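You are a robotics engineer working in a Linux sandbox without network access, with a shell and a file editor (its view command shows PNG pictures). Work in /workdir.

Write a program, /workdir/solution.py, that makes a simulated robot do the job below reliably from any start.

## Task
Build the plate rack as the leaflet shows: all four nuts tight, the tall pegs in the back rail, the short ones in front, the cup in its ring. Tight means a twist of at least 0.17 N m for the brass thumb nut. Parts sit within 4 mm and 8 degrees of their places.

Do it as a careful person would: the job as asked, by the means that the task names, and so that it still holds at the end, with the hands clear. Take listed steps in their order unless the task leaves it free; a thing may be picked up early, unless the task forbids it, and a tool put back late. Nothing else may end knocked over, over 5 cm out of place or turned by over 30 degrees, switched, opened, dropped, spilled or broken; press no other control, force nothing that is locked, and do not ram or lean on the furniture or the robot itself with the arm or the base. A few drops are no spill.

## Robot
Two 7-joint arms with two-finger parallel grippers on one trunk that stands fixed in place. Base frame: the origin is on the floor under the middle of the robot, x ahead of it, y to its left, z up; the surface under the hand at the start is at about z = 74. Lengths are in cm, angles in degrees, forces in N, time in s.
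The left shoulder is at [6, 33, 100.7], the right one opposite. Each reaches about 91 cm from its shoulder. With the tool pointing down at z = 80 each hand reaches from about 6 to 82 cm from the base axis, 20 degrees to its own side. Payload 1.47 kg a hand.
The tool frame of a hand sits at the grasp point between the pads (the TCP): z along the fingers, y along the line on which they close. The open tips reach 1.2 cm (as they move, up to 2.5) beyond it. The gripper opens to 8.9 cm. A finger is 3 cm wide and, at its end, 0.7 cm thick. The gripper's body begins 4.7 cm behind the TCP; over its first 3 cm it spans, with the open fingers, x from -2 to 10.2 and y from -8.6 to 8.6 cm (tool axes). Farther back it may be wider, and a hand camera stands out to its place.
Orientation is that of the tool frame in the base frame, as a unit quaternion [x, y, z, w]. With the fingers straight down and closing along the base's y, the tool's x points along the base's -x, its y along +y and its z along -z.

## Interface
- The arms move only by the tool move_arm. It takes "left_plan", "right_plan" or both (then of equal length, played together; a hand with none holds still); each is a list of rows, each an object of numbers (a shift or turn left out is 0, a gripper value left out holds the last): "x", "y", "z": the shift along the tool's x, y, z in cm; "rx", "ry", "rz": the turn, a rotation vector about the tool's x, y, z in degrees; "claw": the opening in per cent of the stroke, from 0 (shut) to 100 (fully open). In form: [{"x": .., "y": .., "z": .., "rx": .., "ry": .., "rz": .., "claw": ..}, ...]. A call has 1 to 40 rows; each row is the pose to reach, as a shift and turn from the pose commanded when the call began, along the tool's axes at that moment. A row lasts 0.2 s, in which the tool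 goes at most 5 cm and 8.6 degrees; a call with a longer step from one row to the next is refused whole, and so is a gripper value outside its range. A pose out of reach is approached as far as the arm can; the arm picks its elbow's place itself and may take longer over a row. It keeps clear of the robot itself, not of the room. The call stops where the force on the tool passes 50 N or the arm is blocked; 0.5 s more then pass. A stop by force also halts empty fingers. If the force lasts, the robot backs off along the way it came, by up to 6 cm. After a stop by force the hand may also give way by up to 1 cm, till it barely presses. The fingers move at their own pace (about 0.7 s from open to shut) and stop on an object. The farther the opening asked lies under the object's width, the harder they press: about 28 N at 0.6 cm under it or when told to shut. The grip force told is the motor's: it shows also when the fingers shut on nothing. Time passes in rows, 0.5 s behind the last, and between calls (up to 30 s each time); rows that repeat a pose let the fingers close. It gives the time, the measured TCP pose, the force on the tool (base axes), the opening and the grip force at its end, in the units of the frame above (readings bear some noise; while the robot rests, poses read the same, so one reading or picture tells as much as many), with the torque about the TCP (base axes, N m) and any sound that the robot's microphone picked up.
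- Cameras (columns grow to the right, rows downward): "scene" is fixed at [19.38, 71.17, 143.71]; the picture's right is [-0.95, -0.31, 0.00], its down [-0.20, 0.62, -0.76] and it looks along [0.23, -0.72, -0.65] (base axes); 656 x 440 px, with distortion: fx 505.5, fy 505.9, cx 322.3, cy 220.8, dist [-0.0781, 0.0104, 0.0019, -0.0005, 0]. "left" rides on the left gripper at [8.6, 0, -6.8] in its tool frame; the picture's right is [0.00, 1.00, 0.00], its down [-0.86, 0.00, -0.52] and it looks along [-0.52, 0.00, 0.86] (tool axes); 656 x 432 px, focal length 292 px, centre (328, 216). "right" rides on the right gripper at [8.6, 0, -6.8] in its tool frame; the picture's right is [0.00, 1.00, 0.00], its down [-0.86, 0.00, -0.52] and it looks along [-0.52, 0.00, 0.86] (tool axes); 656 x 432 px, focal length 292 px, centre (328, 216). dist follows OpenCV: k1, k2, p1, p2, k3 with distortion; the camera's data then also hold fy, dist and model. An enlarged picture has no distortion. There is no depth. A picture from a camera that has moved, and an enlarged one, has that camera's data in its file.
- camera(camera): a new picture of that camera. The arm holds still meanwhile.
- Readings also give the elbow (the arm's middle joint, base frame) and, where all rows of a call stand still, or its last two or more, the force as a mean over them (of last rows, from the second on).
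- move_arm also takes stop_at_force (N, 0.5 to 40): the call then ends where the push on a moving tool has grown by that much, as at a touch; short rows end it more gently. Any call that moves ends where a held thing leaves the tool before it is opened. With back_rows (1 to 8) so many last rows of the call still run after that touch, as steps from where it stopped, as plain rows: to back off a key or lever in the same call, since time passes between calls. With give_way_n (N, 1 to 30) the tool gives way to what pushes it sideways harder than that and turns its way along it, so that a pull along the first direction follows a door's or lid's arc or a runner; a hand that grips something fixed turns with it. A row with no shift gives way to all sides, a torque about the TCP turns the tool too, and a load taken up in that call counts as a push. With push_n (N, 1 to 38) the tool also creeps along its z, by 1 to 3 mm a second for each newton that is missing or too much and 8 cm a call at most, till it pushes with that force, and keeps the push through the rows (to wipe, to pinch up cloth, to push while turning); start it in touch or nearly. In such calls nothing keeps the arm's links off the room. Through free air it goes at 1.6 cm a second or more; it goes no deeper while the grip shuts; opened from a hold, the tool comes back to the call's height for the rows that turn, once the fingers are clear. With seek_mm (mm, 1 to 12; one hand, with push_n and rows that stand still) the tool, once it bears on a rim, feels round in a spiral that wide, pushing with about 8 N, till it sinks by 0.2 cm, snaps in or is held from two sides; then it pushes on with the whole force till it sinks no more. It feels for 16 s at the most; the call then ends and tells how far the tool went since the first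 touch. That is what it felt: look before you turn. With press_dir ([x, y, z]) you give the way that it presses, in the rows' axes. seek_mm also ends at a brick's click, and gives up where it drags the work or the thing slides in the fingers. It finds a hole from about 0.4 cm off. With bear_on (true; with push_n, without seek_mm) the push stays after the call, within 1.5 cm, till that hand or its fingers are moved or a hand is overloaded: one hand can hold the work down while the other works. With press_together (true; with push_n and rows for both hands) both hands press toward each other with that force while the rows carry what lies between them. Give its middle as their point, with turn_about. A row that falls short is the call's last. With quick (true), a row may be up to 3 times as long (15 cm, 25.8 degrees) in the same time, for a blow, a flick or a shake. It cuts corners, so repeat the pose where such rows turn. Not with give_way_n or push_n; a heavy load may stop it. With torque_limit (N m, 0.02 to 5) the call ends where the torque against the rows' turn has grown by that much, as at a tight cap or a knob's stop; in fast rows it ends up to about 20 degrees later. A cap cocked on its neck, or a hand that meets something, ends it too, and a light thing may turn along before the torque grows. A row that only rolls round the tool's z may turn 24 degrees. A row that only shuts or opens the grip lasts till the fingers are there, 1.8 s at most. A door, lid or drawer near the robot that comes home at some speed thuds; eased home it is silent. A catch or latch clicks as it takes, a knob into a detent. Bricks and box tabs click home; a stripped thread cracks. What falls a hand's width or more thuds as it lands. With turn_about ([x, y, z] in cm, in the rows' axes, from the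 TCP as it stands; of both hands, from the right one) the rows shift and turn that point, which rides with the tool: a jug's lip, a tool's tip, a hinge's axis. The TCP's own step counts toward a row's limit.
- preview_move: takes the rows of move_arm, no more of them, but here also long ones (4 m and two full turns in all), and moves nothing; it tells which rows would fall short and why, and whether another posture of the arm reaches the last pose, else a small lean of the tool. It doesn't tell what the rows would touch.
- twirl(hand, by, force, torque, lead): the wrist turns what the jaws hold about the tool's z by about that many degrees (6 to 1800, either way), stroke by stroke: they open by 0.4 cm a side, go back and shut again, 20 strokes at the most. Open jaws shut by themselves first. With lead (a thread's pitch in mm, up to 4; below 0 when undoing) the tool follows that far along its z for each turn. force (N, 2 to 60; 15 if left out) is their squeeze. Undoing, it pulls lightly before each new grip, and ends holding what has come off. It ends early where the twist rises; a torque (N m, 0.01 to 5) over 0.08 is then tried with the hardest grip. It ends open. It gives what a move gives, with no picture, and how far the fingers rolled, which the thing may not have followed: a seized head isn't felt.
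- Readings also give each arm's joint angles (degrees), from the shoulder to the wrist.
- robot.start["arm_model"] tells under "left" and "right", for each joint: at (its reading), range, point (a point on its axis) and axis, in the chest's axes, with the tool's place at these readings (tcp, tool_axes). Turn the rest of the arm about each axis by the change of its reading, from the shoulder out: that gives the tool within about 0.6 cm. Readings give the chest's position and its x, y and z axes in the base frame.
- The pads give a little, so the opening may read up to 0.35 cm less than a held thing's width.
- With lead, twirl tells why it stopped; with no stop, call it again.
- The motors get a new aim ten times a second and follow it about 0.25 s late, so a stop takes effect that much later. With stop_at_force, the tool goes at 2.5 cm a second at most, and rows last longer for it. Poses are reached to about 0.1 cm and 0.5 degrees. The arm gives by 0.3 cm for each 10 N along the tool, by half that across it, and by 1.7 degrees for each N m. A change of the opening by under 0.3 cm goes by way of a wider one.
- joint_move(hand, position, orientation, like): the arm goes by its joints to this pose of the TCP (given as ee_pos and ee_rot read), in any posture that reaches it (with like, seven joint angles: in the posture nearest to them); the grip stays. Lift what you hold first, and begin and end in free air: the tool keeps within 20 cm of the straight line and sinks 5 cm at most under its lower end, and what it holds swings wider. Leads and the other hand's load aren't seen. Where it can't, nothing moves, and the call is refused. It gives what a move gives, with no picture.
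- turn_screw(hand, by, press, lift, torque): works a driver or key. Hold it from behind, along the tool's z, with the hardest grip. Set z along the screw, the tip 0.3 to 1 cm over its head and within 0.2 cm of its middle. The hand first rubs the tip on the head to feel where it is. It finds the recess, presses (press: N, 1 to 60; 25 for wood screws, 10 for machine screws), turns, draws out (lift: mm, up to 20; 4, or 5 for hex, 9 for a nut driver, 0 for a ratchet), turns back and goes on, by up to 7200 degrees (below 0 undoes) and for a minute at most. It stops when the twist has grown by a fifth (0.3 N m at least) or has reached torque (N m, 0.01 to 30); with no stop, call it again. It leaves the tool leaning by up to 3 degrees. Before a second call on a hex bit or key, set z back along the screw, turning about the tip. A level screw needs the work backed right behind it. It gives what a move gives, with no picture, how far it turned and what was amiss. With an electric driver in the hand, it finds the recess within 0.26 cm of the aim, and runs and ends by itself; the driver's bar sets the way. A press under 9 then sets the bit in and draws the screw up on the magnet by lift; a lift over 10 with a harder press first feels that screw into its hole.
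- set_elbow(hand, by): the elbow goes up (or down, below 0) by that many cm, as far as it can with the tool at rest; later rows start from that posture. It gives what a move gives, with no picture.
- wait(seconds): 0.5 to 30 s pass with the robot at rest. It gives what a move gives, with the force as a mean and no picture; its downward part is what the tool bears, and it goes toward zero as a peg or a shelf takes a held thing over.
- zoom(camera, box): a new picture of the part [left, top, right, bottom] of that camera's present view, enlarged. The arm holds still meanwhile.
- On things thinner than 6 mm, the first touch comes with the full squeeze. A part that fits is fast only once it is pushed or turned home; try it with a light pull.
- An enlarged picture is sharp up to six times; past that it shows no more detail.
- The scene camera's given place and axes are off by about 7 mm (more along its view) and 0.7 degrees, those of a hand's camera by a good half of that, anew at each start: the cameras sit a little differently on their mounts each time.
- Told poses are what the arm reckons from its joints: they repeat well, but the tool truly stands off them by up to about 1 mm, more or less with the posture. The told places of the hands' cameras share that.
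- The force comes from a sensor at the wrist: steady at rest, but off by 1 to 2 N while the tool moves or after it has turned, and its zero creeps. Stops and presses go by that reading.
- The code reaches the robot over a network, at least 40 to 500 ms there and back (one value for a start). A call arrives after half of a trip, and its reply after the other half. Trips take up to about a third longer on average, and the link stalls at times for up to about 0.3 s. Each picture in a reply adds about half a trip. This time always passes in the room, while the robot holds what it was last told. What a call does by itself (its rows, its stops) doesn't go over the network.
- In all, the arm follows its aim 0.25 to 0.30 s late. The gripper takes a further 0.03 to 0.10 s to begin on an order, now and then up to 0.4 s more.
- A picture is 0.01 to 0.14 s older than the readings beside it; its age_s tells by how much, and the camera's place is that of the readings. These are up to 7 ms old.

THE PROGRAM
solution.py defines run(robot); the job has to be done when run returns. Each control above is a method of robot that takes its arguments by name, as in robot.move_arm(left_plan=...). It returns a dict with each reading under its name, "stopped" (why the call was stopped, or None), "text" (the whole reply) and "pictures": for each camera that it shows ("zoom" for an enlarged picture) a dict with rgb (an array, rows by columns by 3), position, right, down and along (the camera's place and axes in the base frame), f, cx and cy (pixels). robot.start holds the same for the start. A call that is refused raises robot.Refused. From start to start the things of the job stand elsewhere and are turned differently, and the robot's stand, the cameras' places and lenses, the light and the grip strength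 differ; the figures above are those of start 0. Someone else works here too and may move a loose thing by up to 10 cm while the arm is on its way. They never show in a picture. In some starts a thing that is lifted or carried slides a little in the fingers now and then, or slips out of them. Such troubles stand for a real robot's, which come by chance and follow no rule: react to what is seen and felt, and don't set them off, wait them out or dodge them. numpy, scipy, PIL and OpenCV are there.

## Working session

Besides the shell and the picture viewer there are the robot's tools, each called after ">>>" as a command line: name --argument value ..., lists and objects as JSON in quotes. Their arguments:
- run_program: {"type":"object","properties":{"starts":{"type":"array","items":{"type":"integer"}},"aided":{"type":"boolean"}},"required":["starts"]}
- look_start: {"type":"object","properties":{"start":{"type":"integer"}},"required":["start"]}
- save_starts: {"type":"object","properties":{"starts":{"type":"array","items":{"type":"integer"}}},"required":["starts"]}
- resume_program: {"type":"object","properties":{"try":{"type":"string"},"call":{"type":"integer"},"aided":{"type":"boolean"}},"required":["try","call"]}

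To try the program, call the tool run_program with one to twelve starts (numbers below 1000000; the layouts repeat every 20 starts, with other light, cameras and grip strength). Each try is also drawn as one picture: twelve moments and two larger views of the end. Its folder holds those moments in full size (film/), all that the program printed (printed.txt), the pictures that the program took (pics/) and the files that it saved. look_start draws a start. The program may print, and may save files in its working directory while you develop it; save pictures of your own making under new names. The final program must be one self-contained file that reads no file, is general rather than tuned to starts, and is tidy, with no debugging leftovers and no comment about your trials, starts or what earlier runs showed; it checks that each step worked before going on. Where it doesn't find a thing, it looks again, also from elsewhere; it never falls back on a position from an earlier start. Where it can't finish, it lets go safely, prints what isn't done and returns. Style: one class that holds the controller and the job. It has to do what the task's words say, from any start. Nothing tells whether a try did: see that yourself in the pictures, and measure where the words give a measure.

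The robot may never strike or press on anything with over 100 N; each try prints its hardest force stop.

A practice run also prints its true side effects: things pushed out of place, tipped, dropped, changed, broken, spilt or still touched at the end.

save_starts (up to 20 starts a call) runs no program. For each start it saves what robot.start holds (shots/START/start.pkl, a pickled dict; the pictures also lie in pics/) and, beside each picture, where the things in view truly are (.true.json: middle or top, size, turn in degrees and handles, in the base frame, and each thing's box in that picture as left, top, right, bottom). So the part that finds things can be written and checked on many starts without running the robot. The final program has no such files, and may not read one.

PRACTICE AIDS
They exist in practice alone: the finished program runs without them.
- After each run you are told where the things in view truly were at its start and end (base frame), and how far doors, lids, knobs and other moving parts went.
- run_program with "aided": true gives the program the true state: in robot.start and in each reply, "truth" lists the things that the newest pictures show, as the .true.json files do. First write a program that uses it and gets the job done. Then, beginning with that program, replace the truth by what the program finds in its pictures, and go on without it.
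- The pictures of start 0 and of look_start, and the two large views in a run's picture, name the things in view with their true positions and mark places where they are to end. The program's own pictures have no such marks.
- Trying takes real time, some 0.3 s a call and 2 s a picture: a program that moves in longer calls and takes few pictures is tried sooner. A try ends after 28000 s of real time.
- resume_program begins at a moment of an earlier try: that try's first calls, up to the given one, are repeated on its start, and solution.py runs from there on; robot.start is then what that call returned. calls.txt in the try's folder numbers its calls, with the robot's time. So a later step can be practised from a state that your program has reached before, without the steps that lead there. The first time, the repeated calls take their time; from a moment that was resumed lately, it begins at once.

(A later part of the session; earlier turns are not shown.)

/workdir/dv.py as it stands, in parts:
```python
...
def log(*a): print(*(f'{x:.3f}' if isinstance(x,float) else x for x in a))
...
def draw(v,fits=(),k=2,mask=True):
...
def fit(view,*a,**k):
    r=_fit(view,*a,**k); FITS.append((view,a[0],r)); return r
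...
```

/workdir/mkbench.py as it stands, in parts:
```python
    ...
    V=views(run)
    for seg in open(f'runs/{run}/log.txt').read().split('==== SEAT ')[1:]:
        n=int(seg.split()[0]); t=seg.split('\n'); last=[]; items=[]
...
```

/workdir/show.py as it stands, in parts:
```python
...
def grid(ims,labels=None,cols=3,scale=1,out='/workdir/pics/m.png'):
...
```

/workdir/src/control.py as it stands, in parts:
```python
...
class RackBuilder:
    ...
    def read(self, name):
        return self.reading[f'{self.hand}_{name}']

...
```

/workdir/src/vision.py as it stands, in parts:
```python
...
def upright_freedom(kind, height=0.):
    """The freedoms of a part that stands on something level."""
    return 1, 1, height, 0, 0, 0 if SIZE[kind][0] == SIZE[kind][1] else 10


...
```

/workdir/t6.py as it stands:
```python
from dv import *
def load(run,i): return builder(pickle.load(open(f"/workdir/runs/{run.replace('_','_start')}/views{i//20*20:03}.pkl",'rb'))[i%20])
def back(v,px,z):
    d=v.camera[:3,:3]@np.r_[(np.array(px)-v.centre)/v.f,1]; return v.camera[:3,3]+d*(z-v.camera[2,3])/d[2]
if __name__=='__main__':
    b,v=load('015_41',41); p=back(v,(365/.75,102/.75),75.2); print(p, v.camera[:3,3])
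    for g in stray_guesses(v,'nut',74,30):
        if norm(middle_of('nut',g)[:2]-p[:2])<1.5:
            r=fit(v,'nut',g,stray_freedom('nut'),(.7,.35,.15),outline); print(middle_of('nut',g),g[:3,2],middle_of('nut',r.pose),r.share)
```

View /workdir/pics/m.png

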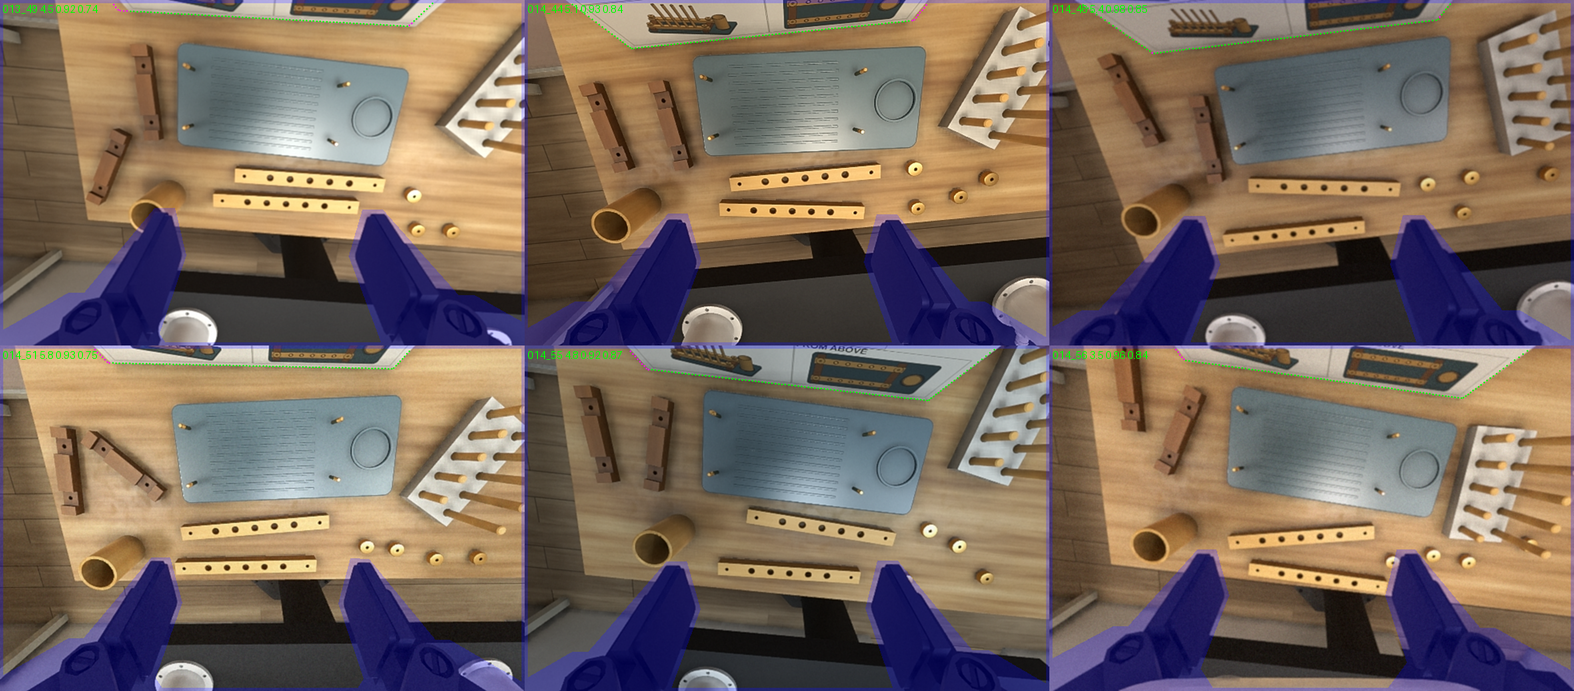

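```bash
cd /workdir; cat > t13.py <<'E'
from t6 import *
import dv,re; dv.log=lambda *a:0
ims=[];L=[]
for run in ('016_61','016_67','016_68','016_71','015_58','015_54'):
    d='runs/'+run.replace('_','_start'); t=open(d+'/log.txt').read().split('\n')
    k=[i for i,l in enumerate(t) if 'leaflet [' in l][-1]; i=int(re.findall(r' V(\d+) ',' '.join(t[:k]))[-1])
    b,v=load(run,i); f=load(run,i+1)[0].leaflet; r=fit(v,'leaflet',f,upright_freedom('leaflet'))
    ims.append(draw(v,[r],2)); L.append(f'{run} {i} {v.tag} {r.share:.2f} {r.seen:.2f}'); print(L[-1],t[k])
grid(ims,L,3,.4)
E
python3 t13.py;  grep -E ' V[0-9]+ |^mount|^board.*leaf' runs/016_start61/log.txt | head -16 | cut -c1-60 | tr '\n' ';'
```

```text
016_61 17 view_from_above 0.71 0.75 board [47.27 28.89 74. -0. -0. -91.19] leaflet [57.1 30.99 74. 0. 0. -89.44]
016_67 14 view_from_above 0.61 0.59 board [47.81 11.44 74. 0. 0. -88.77] leaflet [57.84 5.43 74. -0. -0. -90.03]
016_68 11 view_from_above 0.81 0.62 board [57.28 24.46 74. 0. 0. -87.58] leaflet [67.89 30.17 74. 0. 0. -89.36]
016_71 11 view_from_above 0.97 0.68 board [55.19 15.45 74. 0. 0. -88.08] leaflet [67.87 16.62 74. -0. -0. -91.25]
015_58 10 view_from_above 1.00 0.88 board [61.63 22.64 74. 0. 0. -87.47] leaflet [72.7 21.48 74. 0. 0. -89.54]
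015_54 21 view_from_above 0.82 0.58 board [46.11 28.97 74. 0. 0. -89.01] leaflet [57.75 32.7 74. -0. -0. -90.09]
#4 V0 survey 1;#6 V1 view_from_above 1;#8 V2 view_from_above 1;#9 V3 survey 1;#11 V4 view_from_above 1;#13 V5 view_from_above 1;#15 V6 view_from_above 1;#17 V7 view_from_above 1;board [47.8 29.13 74. -0. -0. -90.9] leaflet [57.82 30.11 74;#19 V8 view_from_above 1;#21 V9 view_from_above 1;#23 V10 view_from_above 1;#25 V11 view_from_above 1;mount left [0.03 0.29 -0.3 -0.51 0.23 0.38] 0.0296 8;#27 V12 view_from_above 1;#28 V13 survey 1;
```

View /workdir/pics/m.png

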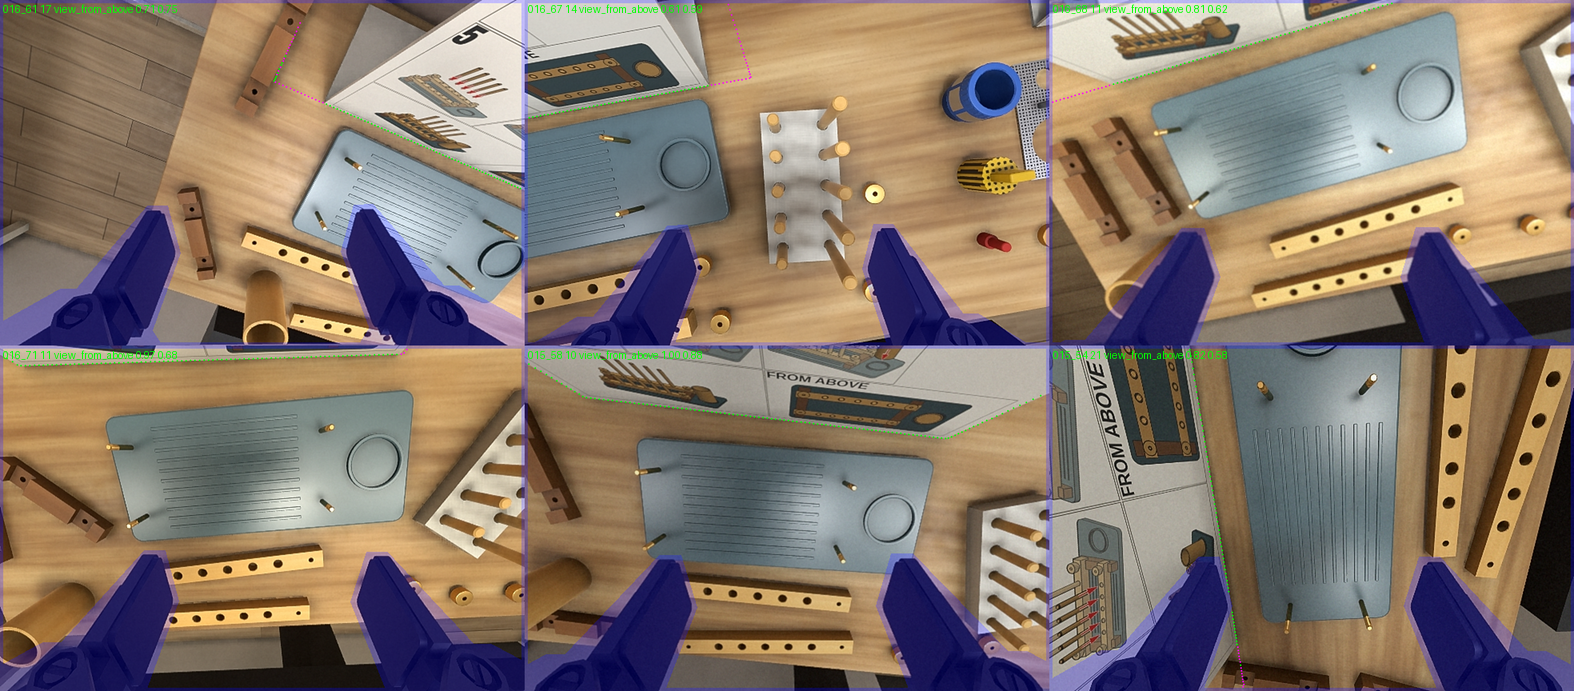

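```bash
cd /workdir && ls && wc -l src/*.py && cat src/vision.py
```

```text
base.py
bench.pkl
bench.py
bshow.py
cal003.pkl
cal008.pkl
ctx.sh
drops.py
dv.py
e1.py
e2.py
e3.py
ed.py
ev.py
exp_drop.py
exp_rec.py
lay.py
lg.py
m1.py
m2.py
m3.py
mk.py
mkbench.py
mont.py
mv.py
p1.py
p2.py
p3.py
pics
runs
seg.sh
shots
show.py
solution.py
src
src_013
st.py
start0
t1.py
t10.py
t11.py
t12.py
t13.py
t2.py
t3.py
t4.py
t5.py
t6.py
t7.py
t8.py
t9.py
util.py
  102 src/collect.py
  997 src/control.py
   65 src/dev.py
  508 src/vision.py
 1672 total
"""Builds the plate rack: bearers, rails, nuts, tall pegs, short pegs, cup.

Lengths are in cm, angles in degrees.  A pose is a 4 x 4 matrix; a part's own frame has its origin
under the part's middle and x along its length.  A stance is (x, y, z, yaw, tilt) of a hand: yaw is
the heading of its camera side, and tilt leans the fingers toward that side.
"""
from contextlib import suppress
from functools import cache
from itertools import combinations, pairwise, product
from types import SimpleNamespace as Record

import cv2
import numpy as np
from numpy.linalg import inv, norm
from scipy.ndimage import gaussian_filter1d
from scipy.optimize import least_squares
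from scipy.spatial import cKDTree
from scipy.spatial.transform import Rotation

# The kit.  The board's origin lies amid its four studs, with x toward the ring.
TABLE = 74.0
BOARD_TOP, NOTCH_FLOOR, STUD_TOP = 1.2, 1.2, 5.5
STUD_X, STUD_Y, RING_X, BOARD_MIDDLE = 11.2, 4.2, 17.6, 4.0
PEG_HOLES, PEG_HOLE_DEPTH = (-6.8, -3.4, 0.0, 3.4, 6.8), 1.65
STAND_SLOTS, STAND_ROWS, STAND_FLOOR = (-7.2, -3.6, 0.0, 3.6, 7.2), {'tall peg': -2.8, 'short peg': 2.8}, 0.4
SIZE = {'board': (35.4, 15.4, 1.2), 'stand': (18.0, 9.0, 2.4), 'bearer': (14.0, 2.4, 2.0),
        'rail': (25.6, 2.4, 2.0), 'nut': (2.4, 2.4, 1.47), 'cup': (5.6, 5.6, 9.0),
        'tall peg': (1.2, 1.2, 11.5), 'short peg': (1.2, 1.2, 7.0), 'stud': (0.6, 0.6, STUD_TOP),
        'leaflet': (43.0, 11.0, 29.5), 'peg top': (1.2, 1.2, 0),
        'frame': (25.6, 10.8, 4.4), 'rack': (25.6, 10.8, 5.87)}  # the board with its rails on; with its nuts too
RAIL_SEATS = [(0, y, BOARD_TOP + NOTCH_FLOOR) for y in (STUD_Y, -STUD_Y)]
NUT_SEATS = [(x, y, SIZE['frame'][2]) for y in (-STUD_Y, STUD_Y) for x in (-STUD_X, STUD_X)]
LEAFLET_LEAN = 0.268
NOTCH_SIDES, KNURL_RADIUS, COLLAR_RADIUS, COLLAR_HEIGHT = (2.96, 5.44), 1.28, .8, .5
BARS, PEGS = ('bearer', 'rail'), ('tall peg', 'short peg')

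# How the colour inside an edge differs from that outside.
DARK, BLUE, WARM, PALE, ANY = (-.7, -.6, -.3), (-1, 0, 1), (1, 0, -1), (0, .3, .9), (0, 0, 0)


def pose(place=(0, 0, 0), turn=(0, 0, 0)):
    result = np.eye(4)
    result[:3, :3] = Rotation.from_rotvec(np.radians(turn)).as_matrix()
    result[:3, 3] = place
    return result


def place_and_turn(frame):
    return np.r_[frame[:3, 3], Rotation.from_matrix(frame[:3, :3]).as_rotvec(degrees=True)]


def apply(frame, points):
    return np.asarray(points, float) @ frame[:3, :3].T + frame[:3, 3]


def heading(vector):
    return np.degrees(np.arctan2(vector[1], vector[0]))


def wrap(angle, period=360):
    return (angle + period / 2) % period - period / 2


def tool_pose(stance):
    return pose(stance[:3], (0, 0, stance[3])) @ np.diag([1., -1, -1, 1]) @ pose(turn=(0, stance[4], 0))


def middle_of(kind, frame):
    return apply(frame, (0, 0, SIZE[kind][2] / 2))


def top_of(kind, frame):
    return apply(frame, hull(kind))[:, 2].max()


def upright(frame):
    return frame[2, 2] > .97


def long_heading(kind, frame):
    """The heading along which a part lies."""
    return heading(frame[:, 0 if kind in BARS or abs(frame[2, 2]) > .97 else 2])


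def turned(kind, frame, turn):
    """A part's pose, turned about its middle."""
    return frame @ pose((0, 0, SIZE[kind][2] / 2), turn) @ pose((0, 0, -SIZE[kind][2] / 2))


def corners(xs, ys, zs):
    return np.array(list(product(xs, ys, zs)), float)


def finger_reach(opening):
    """How far the fingertips stand beyond the TCP."""
    return np.interp(opening, (0, 2.5, 4.5, 6.5, 8.9), (2.5, 2.5, 2.35, 2.0, 1.2))


@cache
def hull(kind):
    """Points round a part, in its own frame."""
    length, width, height = SIZE[kind]
    if length != width:
        rings = [rectangle(-length / 2, length / 2, width / 2, z, ANY, .8, 0) for z in (0, height)]
    else:
        rings = [circle((0, 0, z), width / 2, ANY, 8 + 4 * int(width)) for z in np.linspace(0, height, int(height) + 2)]
    return np.vstack(rings)[:, :3]


# Edge models: each row is a point, the edge's direction (inside to its left) and a colour cue.

def circle(middle, radius, cue, count=24):
    angle = np.arange(count) * 2 * np.pi / count
    cos, sin, zero = np.cos(angle), np.sin(angle), 0 * angle
    return np.c_[np.c_[cos, sin, zero] * radius + middle, -sin, cos, zero, np.tile(cue, (count, 1))]


def line(start, end, cue, step=0.5, spare=0.2):
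    way = np.subtract(end, start)
    length = norm(way)
    along = np.linspace(spare, length - spare, max(2, int(length / step)))[:, None]
    return np.c_[start + along * way / length, np.tile(np.r_[way / length, cue], (len(along), 1))]


def rectangle(x0, x1, half, z, cue, step=0.5, spare=0.3):
    ends = [(x0, -half, z), (x1, -half, z), (x1, half, z), (x0, half, z)]
    return np.vstack([line(ends[i - 1], ends[i], cue, step, spare) for i in range(4)])


def flanks(x, y, radius, z0, z1, eye, cue, step=0.3):
    """The two sides and the near half of the foot of an upright cylinder, as seen from the eye."""
    toward = eye[:2] - (x, y)
    if norm(toward) < 3 * radius:
        return np.empty((0, 9))
    facing, half = np.radians(heading(toward)), np.arccos(radius / norm(toward))
    right, left = [(x + radius * np.cos(a), y + radius * np.sin(a)) for a in (facing + half, facing - half)]
    foot = circle((x, y, z0), radius, cue, 60 if radius == .6 else 16)
    return np.vstack([line((*right, z0), (*right, z1), cue, step), line((*left, z1), (*left, z0), cue, step),
                      foot[(foot[:, :2] - (x, y)) @ toward > .3 * radius * norm(toward)]])


def moved_model(model, frame):
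    return np.c_[apply(frame, model[:, :3]), model[:, 3:6] @ frame[:3, :3].T, model[:, 6:]]


def edges(kind, eye):
    """The edges by which a part is known, as seen from the eye (both in the part's frame)."""
    length, width, height = SIZE[kind]
    if kind == 'rail':
        parts = [circle((x, 0, height - .05), .64, DARK) for x in PEG_HOLES]
        parts += [circle((x, 0, height), .35, DARK, 16) for x in (-STUD_X, STUD_X)]
        parts += [rectangle(-length / 2, length / 2, width / 2, height, ANY, 1)]
    elif kind == 'frame':
        parts = [moved_model(part, pose(seat)) for seat in RAIL_SEATS for part in edges('rail', eye)]
    elif kind == 'rack':
        parts = [part[abs(part[:, 0]) < STUD_X - 2.5] for part in edges('frame', eye)]
        parts += [moved_model(part, pose(seat)) for seat in NUT_SEATS for part in edges('nut', eye)]
        parts += [circle((RING_X, 0, 1.8), 3.27, ANY)]
    elif kind == 'bearer':
        holes = np.vstack([circle((x, 0, NOTCH_FLOOR), .35, DARK, 32) for x in (-STUD_Y, STUD_Y)])
        leaves_notch = holes[:, 0] + (eye[0] - holes[:, 0]) * (height - NOTCH_FLOOR) / (eye[2] - NOTCH_FLOOR)
        parts = [holes[abs(abs(leaves_notch) - STUD_Y) < 1.1]]
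        parts += [rectangle(a, b, width / 2, height, ANY, .35) for a, b in ((-7, -5.44), (-2.96, 2.96), (5.44, 7))]
    elif kind == 'nut':
        parts = [circle((0, 0, height), .33, DARK), circle((0, 0, height - .05), 1.15, ANY, 32)]
    elif kind == 'cup':
        parts = [circle((0, 0, height), 2.4, DARK, 40), circle((0, 0, height), 2.8, ANY),
                 flanks(0, 0, 2.8, 0, height, eye, ANY, 1)]
    elif kind == 'stand':
        parts = [rectangle(-length / 2, length / 2, width / 2, height, PALE)]
    elif kind == 'leaflet':
        up = np.array([0, LEAFLET_LEAN, 1]) * 12
        left, right = np.array([[-length / 2, 0, 0], [length / 2, 0, 0]])
        parts = [line(left + up, left, PALE), line(left, right, PALE), line(right, right + up, PALE)]
    elif kind == 'board':
        parts = [rectangle(BOARD_MIDDLE - length / 2, BOARD_MIDDLE + length / 2, width / 2, height, BLUE, 1, 1.8),
                 circle((RING_X, 0, 1.8), 3.27, ANY)]
        parts += [flanks(x, y, .28, BOARD_TOP, STUD_TOP, eye, WARM)
                  for x, y in product((-STUD_X, STUD_X), (-STUD_Y, STUD_Y))]
    elif kind == 'peg top':
        parts = [circle((0, 0, -.06), .56, ANY, 48)]
    else:
        parts = [circle((0, 0, height - .1), .6, ANY, 48), flanks(0, 0, .6, .1, height, eye, WARM, .6)]
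    return parts


def cylinder(radius, z0, z1, eye):
    """The outline of a cylinder round the z axis."""
    toward = eye[:2] / norm(eye[:2])
    parts = []
    for z, faces_eye in ((z0, eye[2] < z0), (z1, eye[2] > z1)):
        rim = circle((0, 0, z), radius, ANY, 56 if z1 - z0 > 2 else 32)
        parts.append(rim[rim[:, :2] @ toward * (-1 if faces_eye else 1) > .55 * radius])
    for side in (-1, 1):
        angle = np.radians(heading(toward)) + side * np.arccos(min(1, radius / norm(eye[:2])))
        x, y = radius * np.cos(angle), radius * np.sin(angle)
        parts.append(line((x, y, z0), (x, y, z1), ANY, (z1 - z0) / 16))
    return parts


def prism(profile, half, eye):
    """The edges that a bar shows; its profile runs counterclockwise in x and z."""
    ends = set()
    for (x0, z0), (x1, z1) in pairwise(profile + profile[:1]):
        faces_eye = (eye[0] - x0) * (z1 - z0) > (eye[2] - z0) * (x1 - x0)
        ends |= {((x0, y, z0), (x1, y, z1)) for y in (-half, half) if faces_eye or eye[1] / y > 1}
        ends |= {((x, -half, z), (x, half, z)) for x, z in ((x0, z0), (x1, z1)) if faces_eye}
    return [line(a, b, ANY, np.sqrt(norm(np.subtract(b, a))) / 3.5) for a, b in sorted(ends)]


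def outline(kind, eye):
    """Like edges, but for a part that may lie any way up."""
    length, width, height = SIZE[kind]
    slant = (eye[2] - height / 2) / norm(eye)
    if kind in BARS:
        inner, outer = NOTCH_SIDES
        side = [(length / 2, 0), (length / 2, height)]
        if kind == 'bearer':
            side += [(outer, height), (outer, NOTCH_FLOOR), (inner, NOTCH_FLOOR), (inner, height)]
        parts = prism(side + [(-x, z) for x, z in side[::-1]], width / 2, eye)
        if kind == 'rail' and slant > .2:
            parts += [circle((x, 0, height), .64, ANY, 10) for x in PEG_HOLES]
        if slant < -.4:
            parts += [circle((side * (length / 2 - (1.6 if kind == 'rail' else 2.8)), 0, 0), .35, ANY, 10) for side in (-1, 1)]
    elif kind == 'nut' and abs(slant) > .72:
        face = ((height, .33), (height - .05, 1.17)) if slant > 0 else ((0, .43), (0, COLLAR_RADIUS))
        parts = cylinder(width / 2, COLLAR_HEIGHT, height, eye)[:2] + [circle((0, 0, z), radius, ANY) for z, radius in face]
    elif kind == 'nut':
        model = np.vstack(cylinder(KNURL_RADIUS, COLLAR_HEIGHT, height, eye))
        under_collar = (model[:, 2] == COLLAR_HEIGHT) & (abs(model[:, :2] @ eye[:2]) > .9 * norm(eye[:2]))
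        model = np.vstack([model[~under_collar], cylinder(COLLAR_RADIUS, 0, COLLAR_HEIGHT, eye)[0]])
        model[:, 3:6] *= np.sign(np.cross(model[:, 3:6], (0, 0, 1) - model[:, :3]) @ eye)[:, None]
        parts = [model + np.r_[np.zeros(6), WARM]]
    elif kind in PEGS and eye[2] > 1.5 * norm(eye[:2]):
        parts = cylinder(width / 2, 2, height, eye)[1:]  # its foot may stand in a hole
    else:
        parts = cylinder(width / 2, 0, height, eye)
        if kind == 'cup' and slant > .2:
            parts += [circle((0, 0, height), 2.4, ANY, 32)]
    return parts


def project(view, points):
    local = apply(inv(view.camera), points)
    return view.centre + view.f * local[..., :2] / np.maximum(local[..., 2:], .5)


def colours(image, pixels):
    pixels = pixels.astype(np.float32)
    return cv2.remap(image, pixels[..., 0], pixels[..., 1], cv2.INTER_LINEAR, borderMode=cv2.BORDER_REPLICATE)


def cover(view, points):
    """Marks what lies behind these points as hidden."""
    outline = cv2.convexHull(np.clip(project(view, points), -2e4, 2e4).astype(np.int32))
    cv2.fillConvexPoly(view.clear, outline, 0)


def shown(view, pixels):
    height, width = view.clear.shape
    u, v = np.moveaxis(np.clip(pixels + .5, 0, (width - 1, height - 1)).astype(int), -1, 0)
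    return view.clear[v, u] > 0


def make_view(picture, tool, mount, opening):
    rgb = picture['rgb'].astype(np.float32)
    view = Record(rgb=rgb, tool=tool, camera=tool @ mount, f=picture['f'],
                  centre=np.array([picture['cx'], picture['cy']]) - .5, clear=np.zeros(rgb.shape[:2], np.uint8))
    view.clear[4:-4, 4:-4] = 1
    tip, inner = finger_reach(opening), opening / 2 - .15
    for side in (-1, 1):
        pad = np.vstack([corners((-1.6, 1.6), (inner, inner + .9), (tip,)),
                         corners((-1.6, 1.6), (inner, inner + 1.5), (tip - 4,))])
        link = np.vstack([corners((-1.6, 1.6), (inner, inner + 2), (tip - 4,)),
                          corners((-1.9, 1.9), (1, inner + 4.5), (tip - 7, -8))])
        for points in (pad, link):
            cover(view, apply(tool, points * (1, side, 1)))
    return view


def vivid(view):
    """The view with stronger colours and weaker shadows and glints."""
    tones = np.log(view.rgb + 8)
    grey = tones.mean(axis=2, keepdims=True)
    rgb = 100 + 40 * (grey - 4.7) + 250 * cv2.GaussianBlur(tones - grey, (0, 0), .8)
    return Record(**{**vars(view), 'rgb': np.maximum(rgb, 0)})


def match_edges(view, model, frame, reach):
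    """Seeks each model edge in the picture, up to reach cm across it."""
    points = apply(frame, model[:, :3])
    pixels = project(view, points)
    seen = shown(view, pixels)
    if seen.sum() < 8:
        return None
    model, points, pixels = model[seen], points[seen], pixels[seen]
    tangent = project(view, points + .01 * model[:, 3:6] @ frame[:3, :3].T) - pixels
    tangent /= norm(tangent, axis=1, keepdims=True) + 1e-12
    inward = tangent[:, ::-1] * (1, -1)
    scale = view.f / apply(inv(view.camera), points)[:, 2]
    span = np.maximum(reach * scale, 2.5)
    blur = max(.6, .012 * np.median(scale), np.median(span) / 12)
    step = blur / 1.5
    count = int(np.percentile(span, 80) / step) + 5
    offsets = np.arange(-count, count + 1) * step
    across = pixels[:, None] + offsets[:, None] * inward[:, None]
    lanes = np.array([colours(view.rgb, across + s * blur * tangent[:, None]) for s in (-2, -1, 0, 1, 2)])
    lanes *= 3.8 / (lanes.mean(axis=(0, 2, 3), keepdims=True) + 30)
    slope = gaussian_filter1d(lanes.mean(axis=0), 1.5, axis=1, order=1)
    slope_along = gaussian_filter1d(lanes[3:].sum(axis=0) - lanes[:2].sum(axis=0), 1.5, axis=1) / 9
    cue = model[:, 6:]
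    strength = np.where(cue.any(axis=1, keepdims=True), np.einsum('nkc,nc->nk', slope, cue), norm(slope, axis=2))
    before, here, after = strength[:, :-2], strength[:, 1:-1], strength[:, 2:]
    window = np.maximum(1 - (offsets[1:-1] / (1.2 * span[:, None])) ** 2, 0)
    merit = here * window * (here > before) * (here >= after)
    best = np.arange(len(model)), merit.argmax(axis=1)
    bend = np.minimum(before[best] - 2 * here[best] + after[best], -1e-9)
    shift = offsets[1:-1][best[1]] + step * np.clip((before[best] - after[best]) / (2 * bend), -1, 1)
    shift += np.clip(slope[best].mean(axis=1), -.7, .7)  # light bleeds over an edge's dark side
    parallel = abs(np.sum(slope[best] * slope_along[best], axis=1)) < .45 * np.sum(slope[best] ** 2, axis=1)
    return Record(view=view, points=model[:, :3], pixels=pixels + shift[:, None] * inward, inward=inward, scale=scale,
                  weight=np.clip((merit[best] - .025) / .06, 0, 1) * np.where(parallel, 1, .15), seen=seen)


def misfit(match, frame):
    """How far the matched edges lie from the model's, in pixels."""
    return np.sum((match.pixels - project(match.view, apply(frame, match.points))) * match.inward, axis=1)


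def fit(view, kind, frame, loose, reaches=(.6, .3, .15, .1), model=edges, more_views=()):
    """Moves a part's pose onto its edges; loose says how far each of its six freedoms may be off."""
    basis, pivot = np.diag(loose)[np.nonzero(loose)], pose((0, 0, SIZE[kind][2] / (1 if model is edges else 2)))
    change = np.zeros(len(basis))

    def moved(amounts):
        return frame @ pivot @ pose(*(amounts @ basis).reshape(2, 3)) @ inv(pivot)

    def errors(amounts):
        return np.concatenate([misfit(match, moved(amounts)) for match in matches])

    for reach in reaches:
        now = moved(change)
        matches = [match_edges(one, np.vstack(model(kind, apply(inv(now), one.camera[:3, 3]))), now, reach)
                   for one in (view, *more_views)]
        if None in matches:
            return Record(pose=frame, share=0, met=0, seen=0, match=None)
        scale, weight = np.hstack([(match.scale, match.weight) for match in matches])
        noise = np.hypot(.4, (.025 if model is edges and kind != 'peg top' else .04) * scale)
        for narrowing in (1, .6, .35):
            error = errors(change)
            slopes = np.column_stack([(error - errors(change + 1e-3 * unit)) * 1e3 for unit in np.eye(len(basis))])
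            limit = np.maximum(narrowing * reach * scale, noise)
            weighted = slopes.T * weight / (1 + (error / limit) ** 2) ** 2 / (2 * limit) ** 2
            change += np.linalg.solve(weighted @ slopes + np.eye(len(basis)), weighted @ error - change)
    good = (abs(errors(change)) < 2.5 * noise) & (weight > .2)
    matches[0].good = good[:len(matches[0].points)]
    return Record(pose=moved(change), share=good.mean(), met=good.sum(), match=matches[0],
                  seen=min(match.seen.mean() for match in matches))


def plan_slopes(view, z, cue, cell, blur):
    """The picture laid onto a level: the places of its cells and the cue's slope, as complex numbers up to 1.

    Without a cue the slope is squared, so that it is the same whichever side of an edge is the brighter.
    """
    height = view.camera[2, 3] - z
    middle, radius = view.camera[:2, 3] + view.camera[:2, 2] * height, min(45, (1.5 if any(cue) else .9) * height)
    span = np.arange(-radius, radius, cell)
    places = np.stack(np.broadcast_arrays(middle[0] + span, middle[1] + span[:, None], z), axis=-1)
    pixels = project(view, places)
    down, across = np.gradient(cv2.GaussianBlur(np.log(colours(view.rgb, pixels) + 20), (0, 0), blur), axis=(0, 1))
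    slope = (across + 1j * down) * 2.5 * blur
    slope, faint = (slope @ np.float32(cue), .08) if any(cue) else (np.mean(slope ** 2, axis=2), .012)
    return places, slope / (abs(slope) + faint) * shown(view, pixels)


def outline_score(slope, model, cell):
    """How well the slopes point into an outline, for each place of it."""
    half = int(abs(model[:, :2]).max() / cell) + 2
    kernel = np.zeros((2 * half + 1, 2 * half + 1), np.complex64)
    column, row = np.round(model[:, :2].T / cell).astype(int) + half
    np.add.at(kernel, (row, column), (1j * model[:, 3] - model[:, 4]) ** (1 if model[0, 6:].any() else 2) / len(model))
    return sum(cv2.filter2D(part(slope), -1, part(kernel), borderType=cv2.BORDER_CONSTANT) for part in (np.real, np.imag))


def peaks(score, least, apart):
    found = np.argwhere((score > least) & (score >= cv2.dilate(score, np.ones((apart, apart)))))
    return sorted(map(tuple, found), key=lambda cell: -score[cell])


def rounds(view, z, radius, cue=DARK):
    """Middles of round things on a level, the clearest first."""
    cell = .09 if radius < 1 else .14
    places, slope = plan_slopes(view, z, cue, cell, 1.2)
    score = outline_score(slope, circle((0, 0, 0), radius, cue, 96), cell)
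    return [places[at] for at in peaks(score, .5 if any(cue) else .25, 9)[:40]]


def outlines(view, model, yaws, level=TABLE, cell=.35, count=4):
    """Poses on a level at which a flat outline may lie."""
    places, slope = plan_slopes(view, level + model[0, 2], model[0, 6:], cell, 1.3)
    scores = [outline_score(slope, moved_model(model, pose(turn=(0, 0, yaw))), cell) for yaw in yaws]
    best = np.take(yaws, np.argmax(scores, axis=0))
    return [pose((*places[at][:2], level), (0, 0, best[at]))
            for at in peaks(np.max(scores, axis=0), .3, int(3.2 / cell))[:count]]


def guesses(view, kind, level):
    """Rough poses at which a part of this kind may stand on a level."""
    length, width, height = SIZE[kind]
    if kind == 'leaflet':
        foot = line((-length / 2, 0, 0), (length / 2, 0, 0), PALE, .3)
        return [frame @ pose((x, 0, 0)) for frame in outlines(view, foot, range(-120, -58, 2)) for x in range(-4, 5)]
    if kind in ('board', 'stand'):
        top = rectangle(-length / 2, length / 2, width / 2, height, BLUE if kind == 'board' else PALE, .3)
        origin = pose((-BOARD_MIDDLE if kind == 'board' else 0, 0, 0))
        return [frame @ pose(turn=(0, 0, yaw)) @ origin
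                for frame in outlines(view, top, range(0, 180, 3)) for yaw in (0, 180)]
    if kind in ('nut', 'cup'):
        return [pose((x, y, level)) for x, y, _ in rounds(view, level + height, .33 if kind == 'nut' else 2.4)]
    z, radius, apart = (height, .64, 13.6) if kind == 'rail' else (NOTCH_FLOOR, .35, 2 * STUD_Y)
    return [pose((*(a + b)[:2] / 2, level), (0, 0, heading(b - a)))
            for a, b in combinations(rounds(view, level + z, radius), 2) if abs(norm(b - a) / apart - 1) < .05]


def stray_guesses(view, kind, level, count):
    """Rough poses at which a part of this kind may lie on a level, any way up."""
    _, width, height = SIZE[kind]
    if kind in PEGS:
        standing = [pose((x, y, level)) for x, y, _ in rounds(view, level + height, .56, ANY)[:count]]
    else:
        standing = guesses(view, kind, level)[:2 * count]
    lying = turned(kind, pose((0, 0, (width - height) / 2)), (90, 0, 0) if kind in BARS else (0, 90, 0))
    shape = moved_model(np.vstack(outline(kind, apply(inv(lying), (0, 0, 99)))), lying)
    shape[:, 2] = width / 2
    found = outlines(view, shape, range(0, 360, 10) if kind == 'nut' else range(0, 180, 3), level,
                     .15 if kind in PEGS + ('nut',) else .25, count)
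    turns = [(roll, 0, 0) for roll in range(0, 360, 45)] if kind in BARS else \
        [(0, pitch, 0) for pitch in ((0, -12, 12, -24, 24) if kind in PEGS else (0, -35, 145, 180))]
    return (standing + [turned(kind, frame, (0, 180, 0)) for frame in standing if kind in ('nut', 'bearer')] +
            [turned(kind, frame @ lying, turn) for frame in found for turn in turns])


def warm_coloured(view, kind, frame):
    """Whether a supposed stray part looks like wood or brass all along."""
    spots = apply(frame, np.vstack(outline(kind, apply(inv(frame), view.camera[:3, 3])))[:, :3])
    red, _, blue = colours(view.rgb, project(view, .8 * spots + .2 * middle_of(kind, frame))[None])[0].T + 1
    view.tint = np.percentile(blue / red, 25 if kind == 'nut' else 60)  #D
    warm = np.percentile(blue / red, 15) < .85 if kind == 'nut' else np.percentile(blue / red, 60) < .72
    return warm and np.median(red) > (.25 if kind == 'bearer' else .5) * np.median(view.rgb[..., 0])


def right_colour(view, kind, frame):
    """Whether the top of a supposed part has the tint of its material."""
    radius, least, most = {'nut': (.75, (.72, .2), (1.1, 1.1)), 'cup': (2.6, (.6, .2), (1, .8)),
                           'stand': (1.5, (.85, .7), (1.2, 1.3)), 'leaflet': (0, (.85, .7), (1.2, 1.3))}.get(kind, (1, 0, 9))
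    spots = line((-15, .3, 1.1), (15, .3, 1.1), ANY) if kind == 'leaflet' else circle((0, 0, SIZE[kind][2]), radius, ANY)
    pixels = project(view, apply(frame, spots[:, :3]))
    colour = np.median(colours(view.rgb, pixels[None])[0], axis=0) + 1
    return np.all(colour[1:] / colour[0] > least) and np.all(colour[1:] / colour[0] < most)


def upright_freedom(kind, height=0.):
    """The freedoms of a part that stands on something level."""
    return 1, 1, height, 0, 0, 0 if SIZE[kind][0] == SIZE[kind][1] else 10


def stray_freedom(kind, scale=1.):
    return np.multiply((.6, .6, .6, 8, 4, 4) if kind in BARS else (.6, .6, .6, 6, 6, 0), scale * (1 + (kind == 'cup')))


def convincing(kind, result, seen=.5, expected=False):
    """Whether enough edges were in view and were met; less will do for a part that is expected there."""
    return result.seen > seen and result.share > CONVINCING_SHARE[kind] - .12 * expected


def detect(view, kind, level=TABLE, height_doubt=0.):
    """Poses of all parts of a kind that the view shows, the clearest first."""
    fits = [fit(view, kind, guess, upright_freedom(kind, height_doubt)) for guess in guesses(view, kind, level)]
    found = []
    for one in sorted(fits, key=lambda one: -one.share * one.seen):
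        apart = all(norm(one.pose[:2, 3] - other[:2, 3]) > .9 * SIZE[kind][1] for other in found)
        if apart and convincing(kind, one) and right_colour(view, kind, one.pose):
            found.append(pose((*one.pose[:2, 3], level), (0, 0, heading(one.pose[:, 0]))))
    return found


CONVINCING_SHARE = {'board': .62, 'stand': .55, 'leaflet': .6, 'bearer': .76, 'rail': .76, 'nut': .78, 'cup': .76,
                    'frame': .7, 'rack': .7, 'peg top': .62, 'tall peg': .8, 'short peg': .8, 'stray': .76, 'stray bar': .7}
NOMINAL_MOUNT = pose((8.65, 0, -6.76), (0, -31.13, 0)) @ pose(turn=(0, 0, 90))


def refine_mount(mount, sightings, rails):
    """Solves for a camera's mount and the rails' poses from pairs of a rail's number and its matched edges."""
    def unpack(values):
        return (mount @ pose(values[:3], values[3:6]),
                [rail @ pose((x, y, 0), (0, 0, yaw)) for rail, (x, y, yaw) in zip(rails, values[6:].reshape(-1, 3))])

    def errors(values):
        trial_mount, trial_rails = unpack(values)
        result = []
        for number, match in sightings:
            match.view.camera = match.view.tool @ trial_mount
            result.append((misfit(match, trial_rails[number]) / match.scale)[match.good])
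        return np.concatenate(result + [values[:6] * .3])

    solution = least_squares(errors, np.zeros(6 + 3 * len(rails)), loss='soft_l1', f_scale=.05)
    return (*unpack(solution.x), solution.fun[:-6].std())
```

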